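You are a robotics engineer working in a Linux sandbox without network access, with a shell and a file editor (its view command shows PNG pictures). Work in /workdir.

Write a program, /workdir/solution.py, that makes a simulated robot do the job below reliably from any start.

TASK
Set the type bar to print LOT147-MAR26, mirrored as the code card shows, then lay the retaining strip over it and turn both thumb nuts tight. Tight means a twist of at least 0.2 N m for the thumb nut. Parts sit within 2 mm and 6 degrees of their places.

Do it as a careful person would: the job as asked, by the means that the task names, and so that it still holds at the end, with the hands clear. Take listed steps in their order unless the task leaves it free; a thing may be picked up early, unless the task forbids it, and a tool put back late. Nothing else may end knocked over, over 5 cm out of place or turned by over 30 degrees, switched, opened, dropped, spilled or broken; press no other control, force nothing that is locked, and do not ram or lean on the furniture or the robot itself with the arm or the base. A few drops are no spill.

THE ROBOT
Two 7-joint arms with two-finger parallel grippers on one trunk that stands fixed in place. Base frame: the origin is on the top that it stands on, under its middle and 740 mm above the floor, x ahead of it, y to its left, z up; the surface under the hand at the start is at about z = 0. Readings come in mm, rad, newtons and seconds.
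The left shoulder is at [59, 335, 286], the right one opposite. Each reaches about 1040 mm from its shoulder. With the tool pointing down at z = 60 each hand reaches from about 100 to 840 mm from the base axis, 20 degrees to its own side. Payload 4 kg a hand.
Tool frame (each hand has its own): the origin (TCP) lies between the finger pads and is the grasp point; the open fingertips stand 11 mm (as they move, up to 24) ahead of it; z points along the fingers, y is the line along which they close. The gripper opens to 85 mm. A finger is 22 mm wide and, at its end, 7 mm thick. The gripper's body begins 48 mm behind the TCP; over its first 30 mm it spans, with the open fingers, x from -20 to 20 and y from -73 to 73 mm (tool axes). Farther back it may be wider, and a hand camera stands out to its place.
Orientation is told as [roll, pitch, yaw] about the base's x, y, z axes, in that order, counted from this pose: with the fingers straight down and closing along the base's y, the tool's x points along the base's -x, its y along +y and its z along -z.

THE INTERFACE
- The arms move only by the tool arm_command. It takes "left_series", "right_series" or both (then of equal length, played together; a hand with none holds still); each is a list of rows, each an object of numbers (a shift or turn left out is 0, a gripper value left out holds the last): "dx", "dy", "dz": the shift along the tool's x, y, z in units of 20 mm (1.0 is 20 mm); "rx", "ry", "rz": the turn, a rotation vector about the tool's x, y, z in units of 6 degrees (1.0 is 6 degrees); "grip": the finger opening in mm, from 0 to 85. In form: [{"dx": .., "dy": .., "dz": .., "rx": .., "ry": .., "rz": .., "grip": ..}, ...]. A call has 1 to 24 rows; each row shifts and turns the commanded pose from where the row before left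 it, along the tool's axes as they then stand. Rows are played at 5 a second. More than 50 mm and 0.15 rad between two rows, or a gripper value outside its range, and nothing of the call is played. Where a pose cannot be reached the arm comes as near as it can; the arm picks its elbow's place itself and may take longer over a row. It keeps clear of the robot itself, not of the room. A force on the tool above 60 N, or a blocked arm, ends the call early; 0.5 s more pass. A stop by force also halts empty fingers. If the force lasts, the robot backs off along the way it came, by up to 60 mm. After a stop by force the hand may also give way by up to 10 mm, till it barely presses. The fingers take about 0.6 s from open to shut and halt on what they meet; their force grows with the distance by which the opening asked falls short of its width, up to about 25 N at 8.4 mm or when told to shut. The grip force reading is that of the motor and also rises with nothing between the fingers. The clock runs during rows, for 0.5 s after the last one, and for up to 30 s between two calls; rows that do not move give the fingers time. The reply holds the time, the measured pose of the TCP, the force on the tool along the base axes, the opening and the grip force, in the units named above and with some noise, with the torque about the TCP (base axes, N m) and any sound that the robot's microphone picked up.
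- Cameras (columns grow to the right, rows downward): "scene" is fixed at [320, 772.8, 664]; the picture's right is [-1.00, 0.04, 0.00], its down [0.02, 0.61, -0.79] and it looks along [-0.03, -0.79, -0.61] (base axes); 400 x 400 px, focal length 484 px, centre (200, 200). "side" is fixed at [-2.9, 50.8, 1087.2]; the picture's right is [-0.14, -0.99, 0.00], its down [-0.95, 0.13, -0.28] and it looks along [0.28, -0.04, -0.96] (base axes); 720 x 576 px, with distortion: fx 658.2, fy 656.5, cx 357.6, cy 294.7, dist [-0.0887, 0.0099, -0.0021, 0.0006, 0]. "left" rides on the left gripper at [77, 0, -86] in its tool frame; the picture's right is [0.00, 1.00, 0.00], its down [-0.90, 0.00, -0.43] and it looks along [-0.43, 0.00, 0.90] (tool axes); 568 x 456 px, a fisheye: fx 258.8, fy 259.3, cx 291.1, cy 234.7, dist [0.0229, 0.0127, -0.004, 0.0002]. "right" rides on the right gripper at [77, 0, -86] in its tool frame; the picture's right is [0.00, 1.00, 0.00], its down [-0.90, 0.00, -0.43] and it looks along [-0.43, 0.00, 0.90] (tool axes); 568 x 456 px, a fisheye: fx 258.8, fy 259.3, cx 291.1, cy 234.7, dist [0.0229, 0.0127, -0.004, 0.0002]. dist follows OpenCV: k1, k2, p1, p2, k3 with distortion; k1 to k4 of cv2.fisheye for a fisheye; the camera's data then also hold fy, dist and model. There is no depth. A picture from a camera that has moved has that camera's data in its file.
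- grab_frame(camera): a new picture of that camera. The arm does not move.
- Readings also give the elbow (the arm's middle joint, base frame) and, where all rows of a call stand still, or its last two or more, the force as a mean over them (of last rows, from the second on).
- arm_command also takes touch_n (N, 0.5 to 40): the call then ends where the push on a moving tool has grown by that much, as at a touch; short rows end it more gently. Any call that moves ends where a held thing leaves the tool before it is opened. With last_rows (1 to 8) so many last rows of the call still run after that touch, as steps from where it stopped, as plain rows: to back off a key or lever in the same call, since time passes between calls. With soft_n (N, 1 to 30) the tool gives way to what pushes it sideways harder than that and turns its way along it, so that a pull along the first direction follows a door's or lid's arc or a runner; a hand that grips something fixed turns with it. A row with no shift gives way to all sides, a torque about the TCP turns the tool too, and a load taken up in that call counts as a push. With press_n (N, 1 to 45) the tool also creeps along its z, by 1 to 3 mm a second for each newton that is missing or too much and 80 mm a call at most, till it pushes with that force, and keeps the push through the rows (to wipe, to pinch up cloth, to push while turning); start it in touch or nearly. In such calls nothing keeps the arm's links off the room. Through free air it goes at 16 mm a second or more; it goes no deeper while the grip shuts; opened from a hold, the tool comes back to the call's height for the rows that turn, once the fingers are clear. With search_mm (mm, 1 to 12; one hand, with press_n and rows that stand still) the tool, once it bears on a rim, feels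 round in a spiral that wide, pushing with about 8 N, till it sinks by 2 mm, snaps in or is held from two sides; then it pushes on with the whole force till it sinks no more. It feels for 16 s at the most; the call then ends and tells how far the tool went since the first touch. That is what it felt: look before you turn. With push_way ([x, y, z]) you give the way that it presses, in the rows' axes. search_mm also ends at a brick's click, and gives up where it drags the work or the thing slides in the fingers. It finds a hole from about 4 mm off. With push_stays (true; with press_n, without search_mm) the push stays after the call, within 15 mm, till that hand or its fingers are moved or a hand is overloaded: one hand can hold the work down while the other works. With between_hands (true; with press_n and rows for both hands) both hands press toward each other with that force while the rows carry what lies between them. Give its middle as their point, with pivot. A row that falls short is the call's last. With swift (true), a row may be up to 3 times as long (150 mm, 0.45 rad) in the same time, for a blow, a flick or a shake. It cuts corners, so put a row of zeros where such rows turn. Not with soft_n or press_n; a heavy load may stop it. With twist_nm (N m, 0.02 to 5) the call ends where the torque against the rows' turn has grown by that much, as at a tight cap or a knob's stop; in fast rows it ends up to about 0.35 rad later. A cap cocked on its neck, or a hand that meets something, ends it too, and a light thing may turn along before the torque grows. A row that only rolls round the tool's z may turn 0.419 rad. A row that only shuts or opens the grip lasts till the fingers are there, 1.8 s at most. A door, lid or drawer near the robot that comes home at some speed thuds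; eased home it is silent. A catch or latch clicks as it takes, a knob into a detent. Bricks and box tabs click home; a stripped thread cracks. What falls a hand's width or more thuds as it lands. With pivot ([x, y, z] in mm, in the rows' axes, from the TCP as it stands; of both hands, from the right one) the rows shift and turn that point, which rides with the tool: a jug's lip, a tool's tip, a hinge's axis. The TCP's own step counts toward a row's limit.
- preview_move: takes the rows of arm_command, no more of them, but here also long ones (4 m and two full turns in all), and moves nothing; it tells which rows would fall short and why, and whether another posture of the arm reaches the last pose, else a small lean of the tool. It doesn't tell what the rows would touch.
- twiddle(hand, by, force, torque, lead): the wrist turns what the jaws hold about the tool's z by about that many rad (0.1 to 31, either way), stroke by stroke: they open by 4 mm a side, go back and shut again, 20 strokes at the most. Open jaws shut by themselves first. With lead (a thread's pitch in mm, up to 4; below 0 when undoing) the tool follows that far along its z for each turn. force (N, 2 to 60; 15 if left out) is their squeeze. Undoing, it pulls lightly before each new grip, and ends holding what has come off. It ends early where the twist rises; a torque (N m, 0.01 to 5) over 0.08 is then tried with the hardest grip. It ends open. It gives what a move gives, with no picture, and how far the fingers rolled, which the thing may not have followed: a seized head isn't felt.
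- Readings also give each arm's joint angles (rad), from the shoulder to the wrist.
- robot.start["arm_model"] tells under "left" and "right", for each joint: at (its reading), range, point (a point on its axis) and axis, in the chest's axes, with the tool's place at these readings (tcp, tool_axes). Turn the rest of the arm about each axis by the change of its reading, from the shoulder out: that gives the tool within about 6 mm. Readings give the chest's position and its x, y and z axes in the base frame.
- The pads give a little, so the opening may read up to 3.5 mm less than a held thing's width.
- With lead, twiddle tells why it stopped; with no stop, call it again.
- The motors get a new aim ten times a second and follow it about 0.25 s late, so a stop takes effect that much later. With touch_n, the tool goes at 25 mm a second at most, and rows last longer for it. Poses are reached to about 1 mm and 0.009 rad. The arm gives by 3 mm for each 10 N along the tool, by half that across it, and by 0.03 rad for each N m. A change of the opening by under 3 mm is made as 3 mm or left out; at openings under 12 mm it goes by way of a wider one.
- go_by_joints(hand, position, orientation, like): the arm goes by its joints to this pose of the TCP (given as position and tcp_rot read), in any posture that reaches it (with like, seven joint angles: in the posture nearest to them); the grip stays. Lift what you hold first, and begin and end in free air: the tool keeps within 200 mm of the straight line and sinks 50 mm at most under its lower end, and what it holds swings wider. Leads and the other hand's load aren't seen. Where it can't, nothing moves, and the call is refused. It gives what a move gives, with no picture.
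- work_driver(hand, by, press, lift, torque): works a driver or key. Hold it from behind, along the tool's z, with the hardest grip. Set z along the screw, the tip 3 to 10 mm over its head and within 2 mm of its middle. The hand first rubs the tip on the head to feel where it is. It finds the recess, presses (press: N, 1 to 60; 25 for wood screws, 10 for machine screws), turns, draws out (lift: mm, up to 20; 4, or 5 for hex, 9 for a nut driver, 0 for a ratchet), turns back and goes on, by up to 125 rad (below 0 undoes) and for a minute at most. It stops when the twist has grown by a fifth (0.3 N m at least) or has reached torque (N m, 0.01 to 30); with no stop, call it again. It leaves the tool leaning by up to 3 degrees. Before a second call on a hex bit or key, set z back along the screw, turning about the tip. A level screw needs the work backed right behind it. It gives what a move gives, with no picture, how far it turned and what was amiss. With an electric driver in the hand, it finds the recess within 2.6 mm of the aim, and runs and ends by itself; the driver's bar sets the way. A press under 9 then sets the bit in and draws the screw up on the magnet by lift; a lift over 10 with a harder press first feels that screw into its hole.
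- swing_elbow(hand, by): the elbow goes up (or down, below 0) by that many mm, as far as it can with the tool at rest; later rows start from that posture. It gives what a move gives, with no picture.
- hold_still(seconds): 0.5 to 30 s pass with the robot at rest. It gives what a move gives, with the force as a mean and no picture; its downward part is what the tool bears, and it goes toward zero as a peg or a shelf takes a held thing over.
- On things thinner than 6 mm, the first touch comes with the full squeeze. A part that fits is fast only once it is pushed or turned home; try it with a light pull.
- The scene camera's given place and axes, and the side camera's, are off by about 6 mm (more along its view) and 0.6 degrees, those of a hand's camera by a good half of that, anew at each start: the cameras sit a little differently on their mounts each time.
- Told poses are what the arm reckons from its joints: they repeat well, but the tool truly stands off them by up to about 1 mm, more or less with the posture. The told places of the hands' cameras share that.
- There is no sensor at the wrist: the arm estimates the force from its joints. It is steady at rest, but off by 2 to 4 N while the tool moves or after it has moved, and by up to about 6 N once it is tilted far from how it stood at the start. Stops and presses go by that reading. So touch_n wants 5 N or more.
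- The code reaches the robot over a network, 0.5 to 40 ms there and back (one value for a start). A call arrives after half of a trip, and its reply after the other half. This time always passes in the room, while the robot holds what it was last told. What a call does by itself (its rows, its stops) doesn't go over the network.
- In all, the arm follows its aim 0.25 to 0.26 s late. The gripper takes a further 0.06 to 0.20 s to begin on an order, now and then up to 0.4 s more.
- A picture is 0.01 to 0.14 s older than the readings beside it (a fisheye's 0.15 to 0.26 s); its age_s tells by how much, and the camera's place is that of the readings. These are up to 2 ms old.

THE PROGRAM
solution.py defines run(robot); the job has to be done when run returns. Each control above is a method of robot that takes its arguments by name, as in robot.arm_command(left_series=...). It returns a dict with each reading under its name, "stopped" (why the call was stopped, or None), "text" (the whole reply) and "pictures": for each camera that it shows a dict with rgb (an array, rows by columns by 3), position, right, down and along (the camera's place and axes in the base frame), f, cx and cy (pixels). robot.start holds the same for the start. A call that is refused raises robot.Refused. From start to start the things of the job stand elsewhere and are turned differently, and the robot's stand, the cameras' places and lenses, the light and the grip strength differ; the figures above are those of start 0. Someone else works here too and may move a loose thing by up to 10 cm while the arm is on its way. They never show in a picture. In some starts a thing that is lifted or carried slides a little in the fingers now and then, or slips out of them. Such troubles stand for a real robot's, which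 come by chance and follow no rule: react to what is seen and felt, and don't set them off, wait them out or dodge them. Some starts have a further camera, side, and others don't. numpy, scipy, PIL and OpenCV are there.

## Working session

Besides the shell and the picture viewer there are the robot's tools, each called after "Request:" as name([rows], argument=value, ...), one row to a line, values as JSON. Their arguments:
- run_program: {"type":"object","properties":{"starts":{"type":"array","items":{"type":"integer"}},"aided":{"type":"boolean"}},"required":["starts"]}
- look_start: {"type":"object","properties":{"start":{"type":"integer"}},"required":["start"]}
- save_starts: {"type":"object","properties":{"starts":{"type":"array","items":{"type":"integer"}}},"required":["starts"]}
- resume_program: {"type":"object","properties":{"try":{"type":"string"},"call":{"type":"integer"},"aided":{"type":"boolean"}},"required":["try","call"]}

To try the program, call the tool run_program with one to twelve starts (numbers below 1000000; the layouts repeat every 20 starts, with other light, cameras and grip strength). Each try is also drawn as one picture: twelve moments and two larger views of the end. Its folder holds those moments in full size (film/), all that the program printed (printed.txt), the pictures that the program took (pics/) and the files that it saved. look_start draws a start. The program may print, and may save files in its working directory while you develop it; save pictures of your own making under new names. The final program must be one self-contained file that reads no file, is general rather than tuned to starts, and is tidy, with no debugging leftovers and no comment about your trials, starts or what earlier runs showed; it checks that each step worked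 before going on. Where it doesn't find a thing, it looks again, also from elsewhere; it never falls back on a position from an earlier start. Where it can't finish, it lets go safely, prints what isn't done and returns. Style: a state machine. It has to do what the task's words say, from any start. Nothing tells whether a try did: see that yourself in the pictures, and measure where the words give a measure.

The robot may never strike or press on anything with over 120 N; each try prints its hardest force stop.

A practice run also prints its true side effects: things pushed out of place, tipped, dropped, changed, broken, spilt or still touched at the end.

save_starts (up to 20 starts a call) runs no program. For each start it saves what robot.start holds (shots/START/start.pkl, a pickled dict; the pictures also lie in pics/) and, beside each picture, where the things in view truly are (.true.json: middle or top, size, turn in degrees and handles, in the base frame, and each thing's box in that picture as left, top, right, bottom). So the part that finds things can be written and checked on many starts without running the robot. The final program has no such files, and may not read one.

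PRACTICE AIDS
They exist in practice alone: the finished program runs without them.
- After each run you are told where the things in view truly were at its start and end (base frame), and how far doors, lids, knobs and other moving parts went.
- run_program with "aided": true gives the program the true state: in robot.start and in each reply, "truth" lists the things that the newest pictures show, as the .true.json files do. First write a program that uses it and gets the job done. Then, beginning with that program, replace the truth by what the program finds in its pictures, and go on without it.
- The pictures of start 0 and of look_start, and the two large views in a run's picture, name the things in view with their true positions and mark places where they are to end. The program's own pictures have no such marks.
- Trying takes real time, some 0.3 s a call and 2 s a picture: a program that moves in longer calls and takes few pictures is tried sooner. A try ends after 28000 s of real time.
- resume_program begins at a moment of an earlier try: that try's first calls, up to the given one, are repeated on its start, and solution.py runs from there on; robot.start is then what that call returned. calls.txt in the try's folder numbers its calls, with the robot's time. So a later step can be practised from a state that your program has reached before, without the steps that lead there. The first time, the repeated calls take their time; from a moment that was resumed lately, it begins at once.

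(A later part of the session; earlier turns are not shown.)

Request:
run_program(starts=[200,201,202,203,204,206,208,210,211,212,213,214], aided=true)

```text
start 200: the program ran to its end; ended at 1123 s after 550 calls; force stops 0; side effects: none; picture: runs/036_start200/film.png
truly, at the start (base frame, mm): letter l slug middle [297.0, -284.0, 21.0], turned -86.0 degrees; letter o slug middle [239.0, -285.0, 21.0], turned -93.0 degrees; letter t slug middle [299.0, 251.0, 21.0], turned 84.0 degrees; figure one slug middle [351.0, 200.0, 21.0], turned -96.0 degrees; figure four slug middle [240.0, -373.0, 21.0], turned -91.0 degrees; figure seven slug middle [305.0, 295.0, 21.0], turned -101.0 degrees; dash slug middle [368.0, 331.0, 21.0], turned -92.0 degrees; letter m slug middle [356.0, 244.0, 21.0], turned -101.0 degrees; letter a slug middle [310.0, 339.0, 21.0], turned -94.0 degrees; letter r slug middle [296.0, -240.0, 21.0], turned 96.0 degrees; figure two slug middle [238.0, -241.0, 21.0], turned 94.0 degrees; figure six slug middle [362.0, 288.0, 21.0], turned -94.0 degrees; retaining strip middle [395.0, 0.0, 16.0], turned -90.0 degrees; thumb nut middle [304.0, 24.0, 6.0], turned 51.0 degrees; thumb nut middle [473.0, -123.0, 6.0], turned -83.0 degrees; code card middle [605.0, 205.0, 133.0], turned -80.0 degrees
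truly, at the end (base frame, mm): letter l slug middle [215.0, -94.0, 39.0], turned -90.0 degrees; letter o slug middle [215.0, -76.0, 39.0], turned -90.0 degrees; letter t slug middle [215.0, -59.0, 39.0], turned -90.0 degrees; figure one slug middle [215.0, -43.0, 39.0], turned -90.0 degrees; figure four slug middle [215.0, -25.0, 39.0], turned -90.0 degrees; figure seven slug middle [215.0, -8.0, 39.0], turned -90.0 degrees; dash slug middle [215.0, 8.0, 39.0], turned -90.0 degrees; letter m slug middle [215.0, 26.0, 39.0], turned -90.0 degrees; letter a slug middle [215.0, 42.0, 39.0], turned -90.0 degrees; letter r slug middle [215.0, 60.0, 39.0], turned -90.0 degrees; figure two slug middle [215.0, 76.0, 39.0], turned -90.0 degrees; figure six slug middle [215.0, 94.0, 39.0], turned -90.0 degrees; retaining strip middle [215.0, 0.0, 38.0], turned -90.0 degrees; thumb nut middle [215.0, 124.0, 48.0], turned 20.0 degrees; thumb nut middle [215.0, -124.0, 48.0], turned -21.0 degrees; figure five slug middle [297.0, -328.0, 21.0], turned -93.0 degrees
the slug T has shifted in the fingers
the left hand was stopped: stopped in row 12 (left hand): the held thing left the tool; the commanded pose is now the measured one
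the slug T is not in its place
the slug R has shifted in the fingers
Done: the type is set and clamped.

start 201: the program ran to its end; ended at 1123 s after 525 calls; force stops 0; side effects: none; picture: runs/036_start201/film.png
truly, at the start (base frame, mm): letter l slug middle [305.0, -383.0, 21.0], turned -54.0 degrees; letter o slug middle [256.0, -415.0, 21.0], turned -61.0 degrees; letter t slug middle [316.0, 184.0, 21.0], turned 75.0 degrees; figure one slug middle [359.0, 126.0, 21.0], turned -105.0 degrees; figure four slug middle [305.0, -489.0, 21.0], turned -59.0 degrees; figure seven slug middle [328.0, 227.0, 21.0], turned -110.0 degrees; dash slug middle [396.0, 253.0, 21.0], turned -101.0 degrees; letter m slug middle [371.0, 168.0, 21.0], turned -110.0 degrees; letter a slug middle [340.0, 269.0, 21.0], turned -103.0 degrees; letter r slug middle [281.0, -347.0, 21.0], turned 128.0 degrees; figure two slug middle [232.0, -378.0, 21.0], turned 126.0 degrees; figure six slug middle [384.0, 210.0, 21.0], turned -103.0 degrees; retaining strip middle [445.0, -100.0, 16.0], turned -90.0 degrees; thumb nut middle [484.0, -277.0, 6.0], turned 149.0 degrees; thumb nut middle [378.0, -79.0, 6.0], turned -16.0 degrees; code card middle [616.0, 98.0, 133.0], turned -90.0 degrees
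truly, at the end (base frame, mm): letter l slug middle [265.0, -194.0, 39.0], turned -90.0 degrees; letter o slug middle [265.0, -176.0, 39.0], turned -90.0 degrees; letter t slug middle [265.0, -159.0, 39.0], turned -90.0 degrees; figure one slug middle [265.0, -143.0, 39.0], turned -91.0 degrees; figure four slug middle [265.0, -126.0, 39.0], turned -90.0 degrees; figure seven slug middle [265.0, -108.0, 39.0], turned -90.0 degrees; dash slug middle [265.0, -92.0, 39.0], turned -90.0 degrees; letter m slug middle [265.0, -75.0, 39.0], turned -89.0 degrees; letter a slug middle [265.0, -58.0, 39.0], turned -90.0 degrees; letter r slug middle [265.0, -41.0, 39.0], turned -90.0 degrees; figure two slug middle [265.0, -24.0, 39.0], turned -90.0 degrees; figure six slug middle [265.0, -7.0, 39.0], turned -91.0 degrees; retaining strip middle [265.0, -100.0, 38.0], turned -90.0 degrees; thumb nut middle [265.0, -224.0, 48.0], turned 130.0 degrees; thumb nut middle [265.0, 24.0, 48.0], turned -66.0 degrees; figure five slug middle [329.0, -420.0, 21.0], turned -61.0 degrees
the slug A has shifted in the fingers
Done: the type is set and clamped.

start 202: the program ran to its end; ended at 942 s after 434 calls; force stops 0; side effects: none; picture: runs/036_start202/film.png
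truly, at the start (base frame, mm): letter l slug middle [432.0, -302.0, 21.0], turned -91.0 degrees; letter o slug middle [374.0, -298.0, 21.0], turned -98.0 degrees; letter t slug middle [332.0, 203.0, 21.0], turned 89.0 degrees; figure one slug middle [388.0, 157.0, 21.0], turned -91.0 degrees; figure four slug middle [368.0, -386.0, 21.0], turned -96.0 degrees; figure seven slug middle [334.0, 247.0, 21.0], turned -96.0 degrees; dash slug middle [394.0, 289.0, 21.0], turned -87.0 degrees; letter m slug middle [390.0, 201.0, 21.0], turned -96.0 degrees; letter a slug middle [336.0, 291.0, 21.0], turned -89.0 degrees; letter r slug middle [434.0, -258.0, 21.0], turned 91.0 degrees; figure two slug middle [377.0, -254.0, 21.0], turned 89.0 degrees; figure six slug middle [392.0, 245.0, 21.0], turned -89.0 degrees; retaining strip middle [445.0, -50.0, 16.0], turned -90.0 degrees; thumb nut middle [185.0, -247.0, 6.0], turned -26.0 degrees; thumb nut middle [250.0, -268.0, 6.0], turned 138.0 degrees; code card middle [614.0, 154.0, 133.0], turned -85.0 degrees
truly, at the end (base frame, mm): letter l slug middle [265.0, -143.0, 39.0], turned -90.0 degrees; letter o slug middle [265.0, -127.0, 39.0], turned -90.0 degrees; letter t slug middle [265.0, -110.0, 39.0], turned -90.0 degrees; figure one slug middle [265.0, -93.0, 39.0], turned -90.0 degrees; figure four slug middle [265.0, -76.0, 39.0], turned -90.0 degrees; figure seven slug middle [265.0, -58.0, 39.0], turned -90.0 degrees; dash slug middle [265.0, -42.0, 39.0], turned -90.0 degrees; letter m slug middle [265.0, -24.0, 39.0], turned -90.0 degrees; letter a slug middle [265.0, -8.0, 39.0], turned -89.0 degrees; letter r slug middle [265.0, 10.0, 39.0], turned -90.0 degrees; figure two slug middle [265.0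, 26.0, 39.0], turned -91.0 degrees; figure six slug middle [265.0, 43.0, 39.0], turned -90.0 degrees; retaining strip middle [265.0, -50.0, 38.0], turned -90.0 degrees; thumb nut middle [265.0, 74.0, 48.0], turned -59.0 degrees; thumb nut middle [265.0, -174.0, 48.0], turned 83.0 degrees; letter f slug middle [371.0, -342.0, 21.0], turned -93.0 degrees
Done: the type is set and clamped.

start 203: the program ran to its end; ended at 1018 s after 480 calls; force stops 0; side effects: none; picture: runs/036_start203/film.png
truly, at the start (base frame, mm): letter l slug middle [287.0, -282.0, 21.0], turned -69.0 degrees; letter o slug middle [232.0, -300.0, 21.0], turned -76.0 degrees; letter t slug middle [345.0, 187.0, 21.0], turned 115.0 degrees; figure one slug middle [416.0, 171.0, 21.0], turned -65.0 degrees; figure four slug middle [259.0, -384.0, 21.0], turned -74.0 degrees; figure seven slug middle [327.0, 228.0, 21.0], turned -70.0 degrees; dash slug middle [363.0, 291.0, 21.0], turned -61.0 degrees; letter m slug middle [398.0, 211.0, 21.0], turned -70.0 degrees; letter a slug middle [310.0, 268.0, 21.0], turned -63.0 degrees; letter r slug middle [273.0, -240.0, 21.0], turned 113.0 degrees; figure two slug middle [218.0, -258.0, 21.0], turned 111.0 degrees; figure six slug middle [381.0, 251.0, 21.0], turned -63.0 degrees; retaining strip middle [395.0, -50.0, 16.0], turned -90.0 degrees; thumb nut middle [150.0, 48.0, 6.0], turned 151.0 degrees; thumb nut middle [293.0, -76.0, 6.0], turned -159.0 degrees; figure three slug middle [363.0, 147.0, 21.0], turned -68.0 degrees
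truly, at the end (base frame, mm): letter l slug middle [215.0, -143.0, 39.0], turned -90.0 degrees; letter o slug middle [215.0, -126.0, 39.0], turned -90.0 degrees; letter t slug middle [215.0, -109.0, 39.0], turned -90.0 degrees; figure one slug middle [215.0, -92.0, 39.0], turned -89.0 degrees; figure four slug middle [215.0, -75.0, 39.0], turned -90.0 degrees; figure seven slug middle [215.0, -58.0, 39.0], turned -90.0 degrees; dash slug middle [215.0, -42.0, 39.0], turned -90.0 degrees; letter m slug middle [215.0, -25.0, 39.0], turned -90.0 degrees; letter a slug middle [215.0, -7.0, 39.0], turned -90.0 degrees; letter r slug middle [215.0, 9.0, 39.0], turned -90.0 degrees; figure two slug middle [215.0, 26.0, 39.0], turned -90.0 degrees; figure six slug middle [215.0, 43.0, 39.0], turned -90.0 degrees; retaining strip middle [215.0, -50.0, 38.0], turned -90.0 degrees; thumb nut middle [215.0, 74.0, 48.0], turned -141.0 degrees; thumb nut middle [215.0, -174.0, 48.0], turned 146.0 degrees; figure five slug middle [301.0, -323.0, 21.0], turned -76.0 degrees
the left thumb nut has moved
the left thumb nut is no longer where it was
Done: the type is set and clamped.

start 204: the program ran to its end; ended at 955 s after 438 calls; force stops 0; side effects: none; picture: runs/036_start204/film.png
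truly, at the start (base frame, mm): letter l slug middle [422.0, -317.0, 21.0], turned -79.0 degrees; letter o slug middle [365.0, -325.0, 21.0], turned -86.0 degrees; letter t slug middle [358.0, 199.0, 21.0], turned 77.0 degrees; figure one slug middle [404.0, 142.0, 21.0], turned -103.0 degrees; figure four slug middle [376.0, -412.0, 21.0], turned -84.0 degrees; figure seven slug middle [369.0, 242.0, 21.0], turned -108.0 degrees; dash slug middle [436.0, 270.0, 21.0], turned -99.0 degrees; letter m slug middle [415.0, 185.0, 21.0], turned -108.0 degrees; letter a slug middle [380.0, 285.0, 21.0], turned -101.0 degrees; letter r slug middle [416.0, -274.0, 21.0], turned 103.0 degrees; figure two slug middle [359.0, -281.0, 21.0], turned 101.0 degrees; figure six slug middle [425.0, 228.0, 21.0], turned -101.0 degrees; retaining strip middle [445.0, -50.0, 16.0], turned -90.0 degrees; thumb nut middle [221.0, 210.0, 6.0], turned -92.0 degrees; thumb nut middle [152.0, -187.0, 6.0], turned -67.0 degrees; type leaflet middle [632.0, -290.0, 133.0], turned -98.0 degrees
truly, at the end (base frame, mm): letter l slug middle [265.0, -144.0, 39.0], turned -90.0 degrees; letter o slug middle [265.0, -126.0, 39.0], turned -90.0 degrees; letter t slug middle [265.0, -110.0, 39.0], turned -90.0 degrees; figure one slug middle [265.0, -92.0, 39.0], turned -90.0 degrees; figure four slug middle [265.0, -75.0, 39.0], turned -90.0 degrees; figure seven slug middle [265.0, -59.0, 39.0], turned -90.0 degrees; dash slug middle [265.0, -41.0, 39.0], turned -90.0 degrees; letter m slug middle [265.0, -24.0, 39.0], turned -90.0 degrees; letter a slug middle [265.0, -8.0, 39.0], turned -90.0 degrees; letter r slug middle [265.0, 10.0, 39.0], turned -90.0 degrees; figure two slug middle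 [265.0, 27.0, 39.0], turned -90.0 degrees; figure six slug middle [265.0, 43.0, 39.0], turned -90.0 degrees; retaining strip middle [266.0, -51.0, 38.0], turned -90.0 degrees; thumb nut middle [265.0, 74.0, 48.0], turned -126.0 degrees; thumb nut middle [265.0, -174.0, 48.0], turned -105.0 degrees; letter f slug middle [370.0, -369.0, 21.0], turned -81.0 degrees
Done: the type is set and clamped.

start 206: the program ran to its end; ended at 897 s after 420 calls; force stops 0; side effects: none; picture: runs/036_start206/film.png
truly, at the start (base frame, mm): letter l slug middle [337.0, -244.0, 21.0], turned -88.0 degrees; letter o slug middle [279.0, -243.0, 21.0], turned -95.0 degrees; letter t slug middle [407.0, 256.0, 21.0], turned 84.0 degrees; figure one slug middle [459.0, 205.0, 21.0], turned -96.0 degrees; figure four slug middle [277.0, -331.0, 21.0], turned -93.0 degrees; figure seven slug middle [413.0, 300.0, 21.0], turned -101.0 degrees; dash slug middle [476.0, 336.0, 21.0], turned -92.0 degrees; letter m slug middle [465.0, 249.0, 21.0], turned -101.0 degrees; letter a slug middle [419.0, 343.0, 21.0], turned -94.0 degrees; letter r slug middle [338.0, -200.0, 21.0], turned 94.0 degrees; figure two slug middle [281.0, -199.0, 21.0], turned 92.0 degrees; figure six slug middle [470.0, 292.0, 21.0], turned -94.0 degrees; retaining strip middle [445.0, 0.0, 16.0], turned -90.0 degrees; thumb nut middle [310.0, 248.0, 6.0], turned -137.0 degrees; thumb nut middle [346.0, 94.0, 6.0], turned -152.0 degrees; code card middle [648.0, 224.0, 133.0], turned -95.0 degrees
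truly, at the end (base frame, mm): letter l slug middle [265.0, -93.0, 39.0], turned -90.0 degrees; letter o slug middle [265.0, -77.0, 39.0], turned -90.0 degrees; letter t slug middle [265.0, -60.0, 39.0], turned -90.0 degrees; figure one slug middle [265.0, -42.0, 39.0], turned -90.0 degrees; figure four slug middle [265.0, -26.0, 39.0], turned -90.0 degrees; figure seven slug middle [265.0, -9.0, 39.0], turned -90.0 degrees; dash slug middle [265.0, 9.0, 39.0], turned -90.0 degrees; letter m slug middle [265.0, 25.0, 39.0], turned -90.0 degrees; letter a slug middle [265.0, 43.0, 39.0], turned -90.0 degrees; letter r slug middle [265.0, 59.0, 39.0], turned -90.0 degrees; figure two slug middle [265.0, 77.0, 39.0], turned -90.0 degrees; figure six slug middle [265.0, 93.0, 39.0], turned -90.0 degrees; retaining strip middle [265.0, 0.0, 38.0], turned -90.0 degrees; thumb nut middle [265.0, 124.0, 48.0], turned -179.0 degrees; thumb nut middle [265.0, -124.0, 48.0], turned 174.0 degrees; figure five slug middle [336.0, -288.0, 21.0], turned -95.0 degrees
Done: the type is set and clamped.

start 208: the program ran to its end; ended at 965 s after 440 calls; force stops 0; side effects: none; picture: runs/036_start208/film.png
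truly, at the start (base frame, mm): letter l slug middle [413.0, -370.0, 21.0], turned -84.0 degrees; letter o slug middle [355.0, -373.0, 21.0], turned -91.0 degrees; letter t slug middle [297.0, 140.0, 21.0], turned 79.0 degrees; figure one slug middle [345.0, 85.0, 21.0], turned -101.0 degrees; figure four slug middle [360.0, -461.0, 21.0], turned -89.0 degrees; figure seven slug middle [306.0, 183.0, 21.0], turned -106.0 degrees; dash slug middle [372.0, 214.0, 21.0], turned -97.0 degrees; letter m slug middle [354.0, 128.0, 21.0], turned -106.0 degrees; letter a slug middle [316.0, 226.0, 21.0], turned -99.0 degrees; letter r slug middle [411.0, -326.0, 21.0], turned 98.0 degrees; figure two slug middle [353.0, -329.0, 21.0], turned 96.0 degrees; figure six slug middle [363.0, 171.0, 21.0], turned -99.0 degrees; retaining strip middle [445.0, -100.0, 16.0], turned -90.0 degrees; thumb nut middle [377.0, -14.0, 6.0], turned -122.0 degrees; thumb nut middle [225.0, -339.0, 6.0], turned 21.0 degrees; code card middle [671.0, 76.0, 133.0], turned -90.0 degrees
truly, at the end (base frame, mm): letter l slug middle [265.0, -194.0, 39.0], turned -91.0 degrees; letter o slug middle [265.0, -177.0, 39.0], turned -90.0 degrees; letter t slug middle [265.0, -160.0, 39.0], turned -90.0 degrees; figure one slug middle [265.0, -143.0, 39.0], turned -90.0 degrees; figure four slug middle [265.0, -126.0, 39.0], turned -90.0 degrees; figure seven slug middle [265.0, -108.0, 39.0], turned -90.0 degrees; dash slug middle [265.0, -92.0, 39.0], turned -90.0 degrees; letter m slug middle [265.0, -75.0, 39.0], turned -90.0 degrees; letter a slug middle [265.0, -58.0, 39.0], turned -90.0 degrees; letter r slug middle [265.0, -41.0, 39.0], turned -90.0 degrees; figure two slug middle [265.0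, -24.0, 39.0], turned -90.0 degrees; figure six slug middle [265.0, -7.0, 39.0], turned -90.0 degrees; retaining strip middle [266.0, -101.0, 38.0], turned -90.0 degrees; thumb nut middle [265.0, 24.0, 48.0], turned 178.0 degrees; thumb nut middle [265.0, -224.0, 48.0], turned -6.0 degrees; figure five slug middle [415.0, -414.0, 21.0], turned -91.0 degrees
Done: the type is set and clamped.

start 210: the program ran to its end; ended at 1002 s after 462 calls; force stops 0; side effects: none; picture: runs/036_start210/film.png
truly, at the start (base frame, mm): letter l slug middle [370.0, -304.0, 21.0], turned -98.0 degrees; letter o slug middle [313.0, -293.0, 21.0], turned -105.0 degrees; letter t slug middle [320.0, 250.0, 21.0], turned 62.0 degrees; figure one slug middle [350.0, 184.0, 21.0], turned -118.0 degrees; figure four slug middle [296.0, -380.0, 21.0], turned -103.0 degrees; figure seven slug middle [342.0, 289.0, 21.0], turned -123.0 degrees; dash slug middle [414.0, 300.0, 21.0], turned -114.0 degrees; letter m slug middle [371.0, 223.0, 21.0], turned -123.0 degrees; letter a slug middle [363.0, 328.0, 21.0], turned -116.0 degrees; letter r slug middle [378.0, -261.0, 21.0], turned 84.0 degrees; figure two slug middle [321.0, -250.0, 21.0], turned 82.0 degrees; figure six slug middle [392.0, 261.0, 21.0], turned -116.0 degrees; retaining strip middle [445.0, -50.0, 16.0], turned -90.0 degrees; thumb nut middle [323.0, -43.0, 6.0], turned -27.0 degrees; thumb nut middle [347.0, -147.0, 6.0], turned -161.0 degrees; type leaflet middle [665.0, -305.0, 133.0], turned -81.0 degrees
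truly, at the end (base frame, mm): letter l slug middle [265.0, -144.0, 39.0], turned -90.0 degrees; letter o slug middle [265.0, -126.0, 39.0], turned -90.0 degrees; letter t slug middle [265.0, -110.0, 39.0], turned -90.0 degrees; figure one slug middle [265.0, -92.0, 39.0], turned -90.0 degrees; figure four slug middle [265.0, -75.0, 39.0], turned -90.0 degrees; figure seven slug middle [265.0, -59.0, 39.0], turned -89.0 degrees; dash slug middle [265.0, -41.0, 39.0], turned -90.0 degrees; letter m slug middle [265.0, -25.0, 39.0], turned -90.0 degrees; letter a slug middle [265.0, -8.0, 39.0], turned -90.0 degrees; letter r slug middle [265.0, 9.0, 39.0], turned -90.0 degrees; figure two slug middle [265.0, 27.0, 39.0], turned -90.0 degrees; figure six slug middle [265.0, 44.0, 39.0], turned -90.0 degrees; retaining strip middle [266.0, -50.0, 38.0], turned -90.0 degrees; thumb nut middle [265.0, 74.0, 48.0], turned -102.0 degrees; thumb nut middle [265.0, -174.0, 48.0], turned 177.0 degrees; figure five slug middle [362.0, -348.0, 21.0], turned -105.0 degrees
the left thumb nut has moved
the left thumb nut has moved
Done: the type is set and clamped.

start 211: the program ran to its end; ended at 1097 s after 486 calls; force stops 0; side effects: none; picture: runs/036_start211/film.png
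truly, at the start (base frame, mm): letter l slug middle [418.0, -326.0, 21.0], turned -79.0 degrees; letter o slug middle [361.0, -333.0, 21.0], turned -86.0 degrees; letter t slug middle [290.0, 232.0, 21.0], turned 102.0 degrees; figure one slug middle [355.0, 201.0, 21.0], turned -78.0 degrees; figure four slug middle [373.0, -421.0, 21.0], turned -84.0 degrees; figure seven slug middle [281.0, 275.0, 21.0], turned -83.0 degrees; dash slug middle [329.0, 330.0, 21.0], turned -74.0 degrees; letter m slug middle [347.0, 244.0, 21.0], turned -83.0 degrees; letter a slug middle [272.0, 318.0, 21.0], turned -76.0 degrees; letter r slug middle [412.0, -282.0, 21.0], turned 103.0 degrees; figure two slug middle [355.0, -290.0, 21.0], turned 101.0 degrees; figure six slug middle [338.0, 287.0, 21.0], turned -76.0 degrees; retaining strip middle [445.0, -50.0, 16.0], turned -90.0 degrees; thumb nut middle [342.0, -92.0, 6.0], turned 138.0 degrees; thumb nut middle [365.0, -2.0, 6.0], turned -121.0 degrees; type leaflet middle [620.0, -330.0, 133.0], turned -96.0 degrees
truly, at the end (base frame, mm): letter l slug middle [265.0, -144.0, 39.0], turned -90.0 degrees; letter o slug middle [265.0, -127.0, 39.0], turned -90.0 degrees; letter t slug middle [265.0, -110.0, 39.0], turned -90.0 degrees; figure one slug middle [265.0, -92.0, 39.0], turned -90.0 degrees; figure four slug middle [265.0, -75.0, 39.0], turned -90.0 degrees; figure seven slug middle [265.0, -58.0, 39.0], turned -90.0 degrees; dash slug middle [265.0, -41.0, 39.0], turned -90.0 degrees; letter m slug middle [265.0, -25.0, 39.0], turned -90.0 degrees; letter a slug middle [265.0, -8.0, 39.0], turned -90.0 degrees; letter r slug middle [265.0, 9.0, 39.0], turned -90.0 degrees; figure two slug middle [265.0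, 26.0, 39.0], turned -89.0 degrees; figure six slug middle [265.0, 43.0, 39.0], turned -89.0 degrees; retaining strip middle [266.0, -51.0, 38.0], turned -90.0 degrees; thumb nut middle [265.0, -174.0, 48.0], turned 114.0 degrees; thumb nut middle [265.0, 74.0, 48.0], turned -146.0 degrees; letter f slug middle [367.0, -377.0, 21.0], turned -81.0 degrees
the slug O has shifted in the fingers
Done: the type is set and clamped.

start 212: the program ran to its end; ended at 964 s after 437 calls; force stops 0; side effects: none; picture: runs/036_start212/film.png
truly, at the start (base frame, mm): letter l slug middle [431.0, -296.0, 21.0], turned -103.0 degrees; letter o slug middle [375.0, -280.0, 21.0], turned -110.0 degrees; letter t slug middle [371.0, 206.0, 21.0], turned 92.0 degrees; figure one slug middle [429.0, 163.0, 21.0], turned -88.0 degrees; figure four slug middle [352.0, -365.0, 21.0], turned -108.0 degrees; figure seven slug middle [371.0, 250.0, 21.0], turned -93.0 degrees; dash slug middle [428.0, 295.0, 21.0], turned -84.0 degrees; letter m slug middle [429.0, 207.0, 21.0], turned -93.0 degrees; letter a slug middle [370.0, 294.0, 21.0], turned -86.0 degrees; letter r slug middle [443.0, -253.0, 21.0], turned 79.0 degrees; figure two slug middle [387.0, -238.0, 21.0], turned 77.0 degrees; figure six slug middle [429.0, 251.0, 21.0], turned -86.0 degrees; retaining strip middle [445.0, -50.0, 16.0], turned -90.0 degrees; thumb nut middle [264.0, 224.0, 6.0], turned 88.0 degrees; thumb nut middle [317.0, 39.0, 6.0], turned 52.0 degrees; type leaflet middle [633.0, -310.0, 133.0], turned -81.0 degrees
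truly, at the end (base frame, mm): letter l slug middle [265.0, -143.0, 39.0], turned -90.0 degrees; letter o slug middle [265.0, -127.0, 39.0], turned -91.0 degrees; letter t slug middle [265.0, -110.0, 39.0], turned -90.0 degrees; figure one slug middle [265.0, -93.0, 39.0], turned -90.0 degrees; figure four slug middle [265.0, -75.0, 39.0], turned -90.0 degrees; figure seven slug middle [265.0, -58.0, 39.0], turned -90.0 degrees; dash slug middle [265.0, -42.0, 39.0], turned -90.0 degrees; letter m slug middle [265.0, -25.0, 39.0], turned -90.0 degrees; letter a slug middle [265.0, -8.0, 39.0], turned -90.0 degrees; letter r slug middle [265.0, 9.0, 39.0], turned -90.0 degrees; figure two slug middle [265.0, 26.0, 39.0], turned -90.0 degrees; figure six slug middle [265.0, 43.0, 39.0], turned -90.0 degrees; retaining strip middle [266.0, -50.0, 38.0], turned -90.0 degrees; thumb nut middle [265.0, 74.0, 48.0], turned 59.0 degrees; thumb nut middle [265.0, -174.0, 48.0], turned -37.0 degrees; figure five slug middle [419.0, -338.0, 21.0], turned -110.0 degrees
Done: the type is set and clamped.

start 213: the program ran to its end; ended at 902 s after 426 calls; force stops 0; side effects: none; picture: runs/036_start213/film.png
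truly, at the start (base frame, mm): letter l slug middle [394.0, -313.0, 21.0], turned -56.0 degrees; letter o slug middle [344.0, -344.0, 21.0], turned -63.0 degrees; letter t slug middle [308.0, 235.0, 21.0], turned 83.0 degrees; figure one slug middle [359.0, 184.0, 21.0], turned -97.0 degrees; figure four slug middle [390.0, -419.0, 21.0], turned -61.0 degrees; figure seven slug middle [314.0, 279.0, 21.0], turned -102.0 degrees; dash slug middle [377.0, 314.0, 21.0], turned -93.0 degrees; letter m slug middle [365.0, 227.0, 21.0], turned -102.0 degrees; letter a slug middle [320.0, 322.0, 21.0], turned -95.0 degrees; letter r slug middle [371.0, -276.0, 21.0], turned 126.0 degrees; figure two slug middle [321.0, -306.0, 21.0], turned 124.0 degrees; figure six slug middle [371.0, 271.0, 21.0], turned -95.0 degrees; retaining strip middle [445.0, -50.0, 16.0], turned -90.0 degrees; thumb nut middle [529.0, 74.0, 6.0], turned 169.0 degrees; thumb nut middle [466.0, 133.0, 6.0], turned 7.0 degrees; type leaflet middle [625.0, -332.0, 133.0], turned -92.0 degrees
truly, at the end (base frame, mm): letter l slug middle [265.0, -143.0, 39.0], turned -90.0 degrees; letter o slug middle [265.0, -126.0, 39.0], turned -90.0 degrees; letter t slug middle [265.0, -110.0, 39.0], turned -90.0 degrees; figure one slug middle [265.0, -93.0, 39.0], turned -90.0 degrees; figure four slug middle [265.0, -76.0, 39.0], turned -89.0 degrees; figure seven slug middle [265.0, -58.0, 39.0], turned -91.0 degrees; dash slug middle [265.0, -41.0, 39.0], turned -90.0 degrees; letter m slug middle [265.0, -24.0, 39.0], turned -90.0 degrees; letter a slug middle [265.0, -8.0, 39.0], turned -90.0 degrees; letter r slug middle [265.0, 9.0, 39.0], turned -90.0 degrees; figure two slug middle [265.0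, 26.0, 39.0], turned -90.0 degrees; figure six slug middle [265.0, 44.0, 39.0], turned -90.0 degrees; retaining strip middle [266.0, -50.0, 38.0], turned -90.0 degrees; thumb nut middle [265.0, -174.0, 48.0], turned 130.0 degrees; thumb nut middle [265.0, 74.0, 48.0], turned -35.0 degrees; letter f slug middle [367.0, -381.0, 21.0], turned -58.0 degrees
Done: the type is set and clamped.

start 214: the program ran to its end; ended at 1022 s after 469 calls; force stops 0; side effects: none; picture: runs/036_start214/film.png
truly, at the start (base frame, mm): letter l slug middle [281.0, -305.0, 21.0], turned -81.0 degrees; letter o slug middle [223.0, -311.0, 21.0], turned -88.0 degrees; letter t slug middle [345.0, 181.0, 21.0], turned 101.0 degrees; figure one slug middle [410.0, 148.0, 21.0], turned -79.0 degrees; figure four slug middle [233.0, -398.0, 21.0], turned -86.0 degrees; figure seven slug middle [338.0, 225.0, 21.0], turned -84.0 degrees; dash slug middle [387.0, 278.0, 21.0], turned -75.0 degrees; letter m slug middle [402.0, 191.0, 21.0], turned -84.0 degrees; letter a slug middle [330.0, 268.0, 21.0], turned -77.0 degrees; letter r slug middle [276.0, -261.0, 21.0], turned 101.0 degrees; figure two slug middle [218.0, -267.0, 21.0], turned 99.0 degrees; figure six slug middle [395.0, 234.0, 21.0], turned -77.0 degrees; retaining strip middle [395.0, -50.0, 16.0], turned -90.0 degrees; thumb nut middle [110.0, 56.0, 6.0], turned 33.0 degrees; thumb nut middle [336.0, -184.0, 6.0], turned -116.0 degrees; code card middle [593.0, 165.0, 133.0], turned -89.0 degrees
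truly, at the end (base frame, mm): letter l slug middle [215.0, -143.0, 39.0], turned -90.0 degrees; letter o slug middle [215.0, -127.0, 39.0], turned -91.0 degrees; letter t slug middle [215.0, -109.0, 39.0], turned -90.0 degrees; figure one slug middle [215.0, -93.0, 39.0], turned -90.0 degrees; figure four slug middle [215.0, -75.0, 39.0], turned -90.0 degrees; figure seven slug middle [215.0, -59.0, 39.0], turned -89.0 degrees; dash slug middle [215.0, -41.0, 39.0], turned -90.0 degrees; letter m slug middle [215.0, -25.0, 39.0], turned -90.0 degrees; letter a slug middle [215.0, -8.0, 39.0], turned -89.0 degrees; letter r slug middle [215.0, 9.0, 39.0], turned -90.0 degrees; figure two slug middle [215.0, 26.0, 39.0], turned -90.0 degrees; figure six slug middle [215.0, 43.0, 39.0], turned -90.0 degrees; retaining strip middle [215.0, -50.0, 38.0], turned -90.0 degrees; thumb nut middle [215.0, 74.0, 48.0], turned -44.0 degrees; thumb nut middle [215.0, -174.0, 48.0], turned -148.0 degrees; figure five slug middle [286.0, -348.0, 21.0], turned -88.0 degrees
Done: the type is set and clamped.
```

```bash
cd /workdir/runs; for d in 035_* 036_*; do echo $d $(grep -o "tighten:[a-z]* thumb nut [X.]*" $d/log.txt | awk '{print $4}'); done; for s in 203 210; do echo --- $s; sed -n '/tighten:right/,/run_down:left/p' 036_start$s/log.txt | cut -c1-220; done
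```

```text
035_start205 XXXXXX XXXXXX
035_start207 XXXXXX XXXXX.X
035_start209 .XXXXXX XXXXXX
035_start215 XXXXXX XXXXXX
035_start225 XXXXXX XXXXXX
035_start238 XXXXXX XXX.XXX
036_start200 XXXXXX .XXX.XXX
036_start201 XXXXXX XXX..XXX
036_start202 XXXXXX XXXXX.X
036_start203 XXXXXX XXXX.XX
036_start204 .XXXXXX XXXXXX
036_start206 XXXXXX XXXXXX
036_start208 XXXXXX XX.XXXX
036_start210 .XX.X.XXX XXXXXX
036_start211 X.X.XXX.X X.XX...XX.X
036_start212 XXXX.XX XXXXXX
036_start213 XXXXXX XXXXXX
036_start214 XXX.XXX ..XXXXXX
--- 203
339 v91 t709 c0 l tighten:right thumb nut XXXXXX true [([150.0, 48.0, 6.0], 151.0, 0), ([215.0, -174.0, 48.0], 146.0, 0)]
371 v92 t711 c0 l find_part:left thumb nut [379.0, 18.0, 0.0]@-90.0 true [([150.0, 48.0, 6.0], 151.0, 0), ([215.0, -174.0, 48.0], 146.0, 0)]
373 v93 t714 c1 l find_part:left thumb nut [379.0, 18.0, 0.0]@-90.0 true [([150.0, 48.0, 6.0], 151.0, 0), ([215.0, -174.0, 48.0], 146.0, 0)]
      silhouette -0.61 1 [402.0, 20.0, 0.0]@270.0
      silhouette -0.66 1 [392.0, 19.0, 12.0]@270.0
      silhouette -0.66 1 [397.0, 20.0, 12.0]@275.0
   !! Trouble('the left thumb nut is no longer where it was')
375 v94 t719 c2 l examine_nut:left thumb nut 
381 v97 t724 c0 l recover:left thumb nut 
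      swing {'hand': 'left', 'by': 100.0} [158.0, 315.9, 695.1] [390.6, 520.0, 330.1] time: 733.7|left_position: [390.6, 520.0, 330.1]|left_tcp_rot: [-0.002, -0.002, 3.14]|left_ft_force: [-0.3, -0.3, -0.4]|left_ft_torque
      call 389 swing_elbow l [390.6, 520.0, 330.1] F [-0.3, -0.3, -0.4] w 85.2  {'left hand out of reach, approached as far as the arm can': 'row 1'} 
      swing {'hand': 'left', 'by': 100.0} [128.0, 357.9, 700.1] [390.5, 520.1, 330.0] time: 735.7|left_position: [390.5, 520.1, 330.0]|left_tcp_rot: [-0.003, -0.002, 3.14]|left_ft_force: [-0.7, 1.0, -1.0]|left_ft_torque:
      call 390 swing_elbow l [390.5, 520.1, 330.0] F [-0.7, 1.0, -1.0] w 85.2  {'left hand out of reach, approached as far as the arm can': 'row 1'} 
383 v97 t742 c7 r survey:left thumb nut bar [215.2, -49.8, 0.0]@-90.0 strip [214.5, -49.9, 34.0]@-90.1 nuts ['[214.3, -173.4, 48.0]@-25.1', '[149.5, 48.0, 0.0]@-90.0'] specks 3
394 v101 t742 c0 r calibrate:left thumb nut [('left', [6.96, -0.09, -1.35, -0.14, 0.09, 0.19], '[214.51, -49.94, 0.0]@-90.11'), ('right', [0.25, 1.9, -4.98, -0.41, 0.42, 0.0], '[215.19, -49.75, 0.0]@-89.98')]
      unevenness 0.005
      unevenness 0.005
394 v101 t755 c1 r find_part:left thumb nut [150.3, 48.5, 0.0]@-90.0 true [([150.0, 48.0, 6.0], 151.0, 0), ([215.0, -174.0, 48.0], 146.0, 0)]
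398 v103 t763 c0 r pick_up:left thumb nut [150.3, 48.5, 26.6]@210.0 final True w 25.6
403 v104 t767 c0 r carry:left thumb nut 
      call 407 arm_command r [215.5, 73.8, 74.8] F [1.5, 1.9, -0.6] w 25.6 stopped in row 5 (right hand): TOUCH  
405 v105 t771 c0 r put_in:left thumb nut 
407 v105 t884 c0 r run_down:left thumb nut 
--- 210
328 v87 t753 c0 r tighten:right thumb nut .XX.X.XXX true [([323.0, -43.0, 6.0], -27.0, 0), ([265.0, -174.0, 48.0], 177.0, 0)]
375 v88 t757 c1 r find_part:left thumb nut [322.0, -43.5, 0.0]@-90.0 true [([327.0, -132.0, 6.0], -23.0, 0), ([265.0, -174.0, 48.0], 177.0, 0)]
379 v90 t760 c0 r find_part:left thumb nut [326.5, -132.0, 0.0]@-90.0 true [([327.0, -132.0, 6.0], -23.0, 0), ([265.0, -174.0, 48.0], 177.0, 0)]
      unevenness 0.018
      unevenness 0.010
381 v91 t763 c1 r find_part:left thumb nut [327.1, -131.8, 0.0]@-90.0 true [([327.0, -132.0, 6.0], -23.0, 0), ([265.0, -174.0, 48.0], 177.0, 0)]
385 v93 t770 c0 r pick_up:left thumb nut [327.1, -131.8, 26.6]@360.0 final True w 26.0
390 v94 t774 c0 r carry:left thumb nut 
      call 394 arm_command r [264.9, 73.5, 74.9] F [0.2, -2.1, 0.8] w 26.0 stopped in row 5 (right hand): TOUCH  
392 v95 t777 c0 r put_in:left thumb nut 
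394 v95 t891 c0 r run_down:left thumb nut 
```

```bash
cd /workdir; grep -l twiddle dev/*.py src_bak*/* runs/*/calls.txt 2>/dev/null; for f in $(grep -l twiddle dev/ex*.py dev/e[0-9].py); do echo "== $f"; grep -n twiddle $f; done; ls runs | tr '\n' ' ' | cut -c1-1500
```

```text
dev/ex5.py
dev/ex8.py
src_bak1/g_job.py
runs/008_start0/calls.txt
runs/009_start0/calls.txt
runs/010_start0/calls.txt
runs/011_start0/calls.txt
runs/014_start42/calls.txt
runs/014_start43/calls.txt
runs/014_start48/calls.txt
runs/015_start41/calls.txt
runs/015_start45/calls.txt
runs/015_start47/calls.txt
runs/015_start49/calls.txt
runs/015_start50/calls.txt
runs/015_start51/calls.txt
runs/015_start52/calls.txt
runs/015_start53/calls.txt
runs/015_start54/calls.txt
runs/015_start55/calls.txt
runs/016_start49/calls.txt
runs/016_start52/calls.txt
runs/019_start52/calls.txt
== dev/ex5.py
16:        e.last=robot.twiddle(hand=h,by=6.28,force=15,torque=0.35,lead=1.0); e.show(h,'twiddle'); print(e.last['text']); tn('tw')
== dev/ex8.py
14:        e.last=robot.twiddle(hand=h,by=1.0,force=60,torque=tq,lead=1.0); show('tw%.2f'%tq); tn('tw')
002_start3 003_start0 004_start0 005_start0 006_start0 007_start0 008_start0 009_start0 010_start0 011_start0 012_start20 012_start21 012_start22 012_start23 012_start24 012_start25 012_start26 012_start27 012_start28 012_start29 013_start42 014_start41 014_start42 014_start43 014_start48 015_start41 015_start44 015_start45 015_start46 015_start47 015_start49 015_start50 015_start51 015_start52 015_start53 015_start54 015_start55 016_start49 016_start52 017_start52 018_start52 019_start52 020_start60 020_start61 020_start62 020_start63 021_start60 021_start63 021_start64 021_start66 022_start100 022_start101 022_start102 022_start103 022_start104 022_start105 022_start106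 022_start107 022_start108 022_start109 023_start67 023_start68 023_start69 023_start70 024_start0 025_start68 026_start71 026_start72 026_start73 026_start74 027_start75 027_start76 027_start77 027_start78 028_start56 028_start57 028_start58 028_start59 028_start96 028_start99 029_start80 029_start81 029_start83 029_start87 031_start121 031_start128 031_start129 031_start141 031_start148 031_start149 031_start81 031_start85 031_start88 031_start89 034_start80 034_start83 035_start205 035_start207 035_start209 035_start215 035_start225 035_start238 036_start200 036_start201 036_start202 036_start203 036_start204 036_start206 036_start208 036_start210 036_start211 036_start212 036_start213 036_start214 
```

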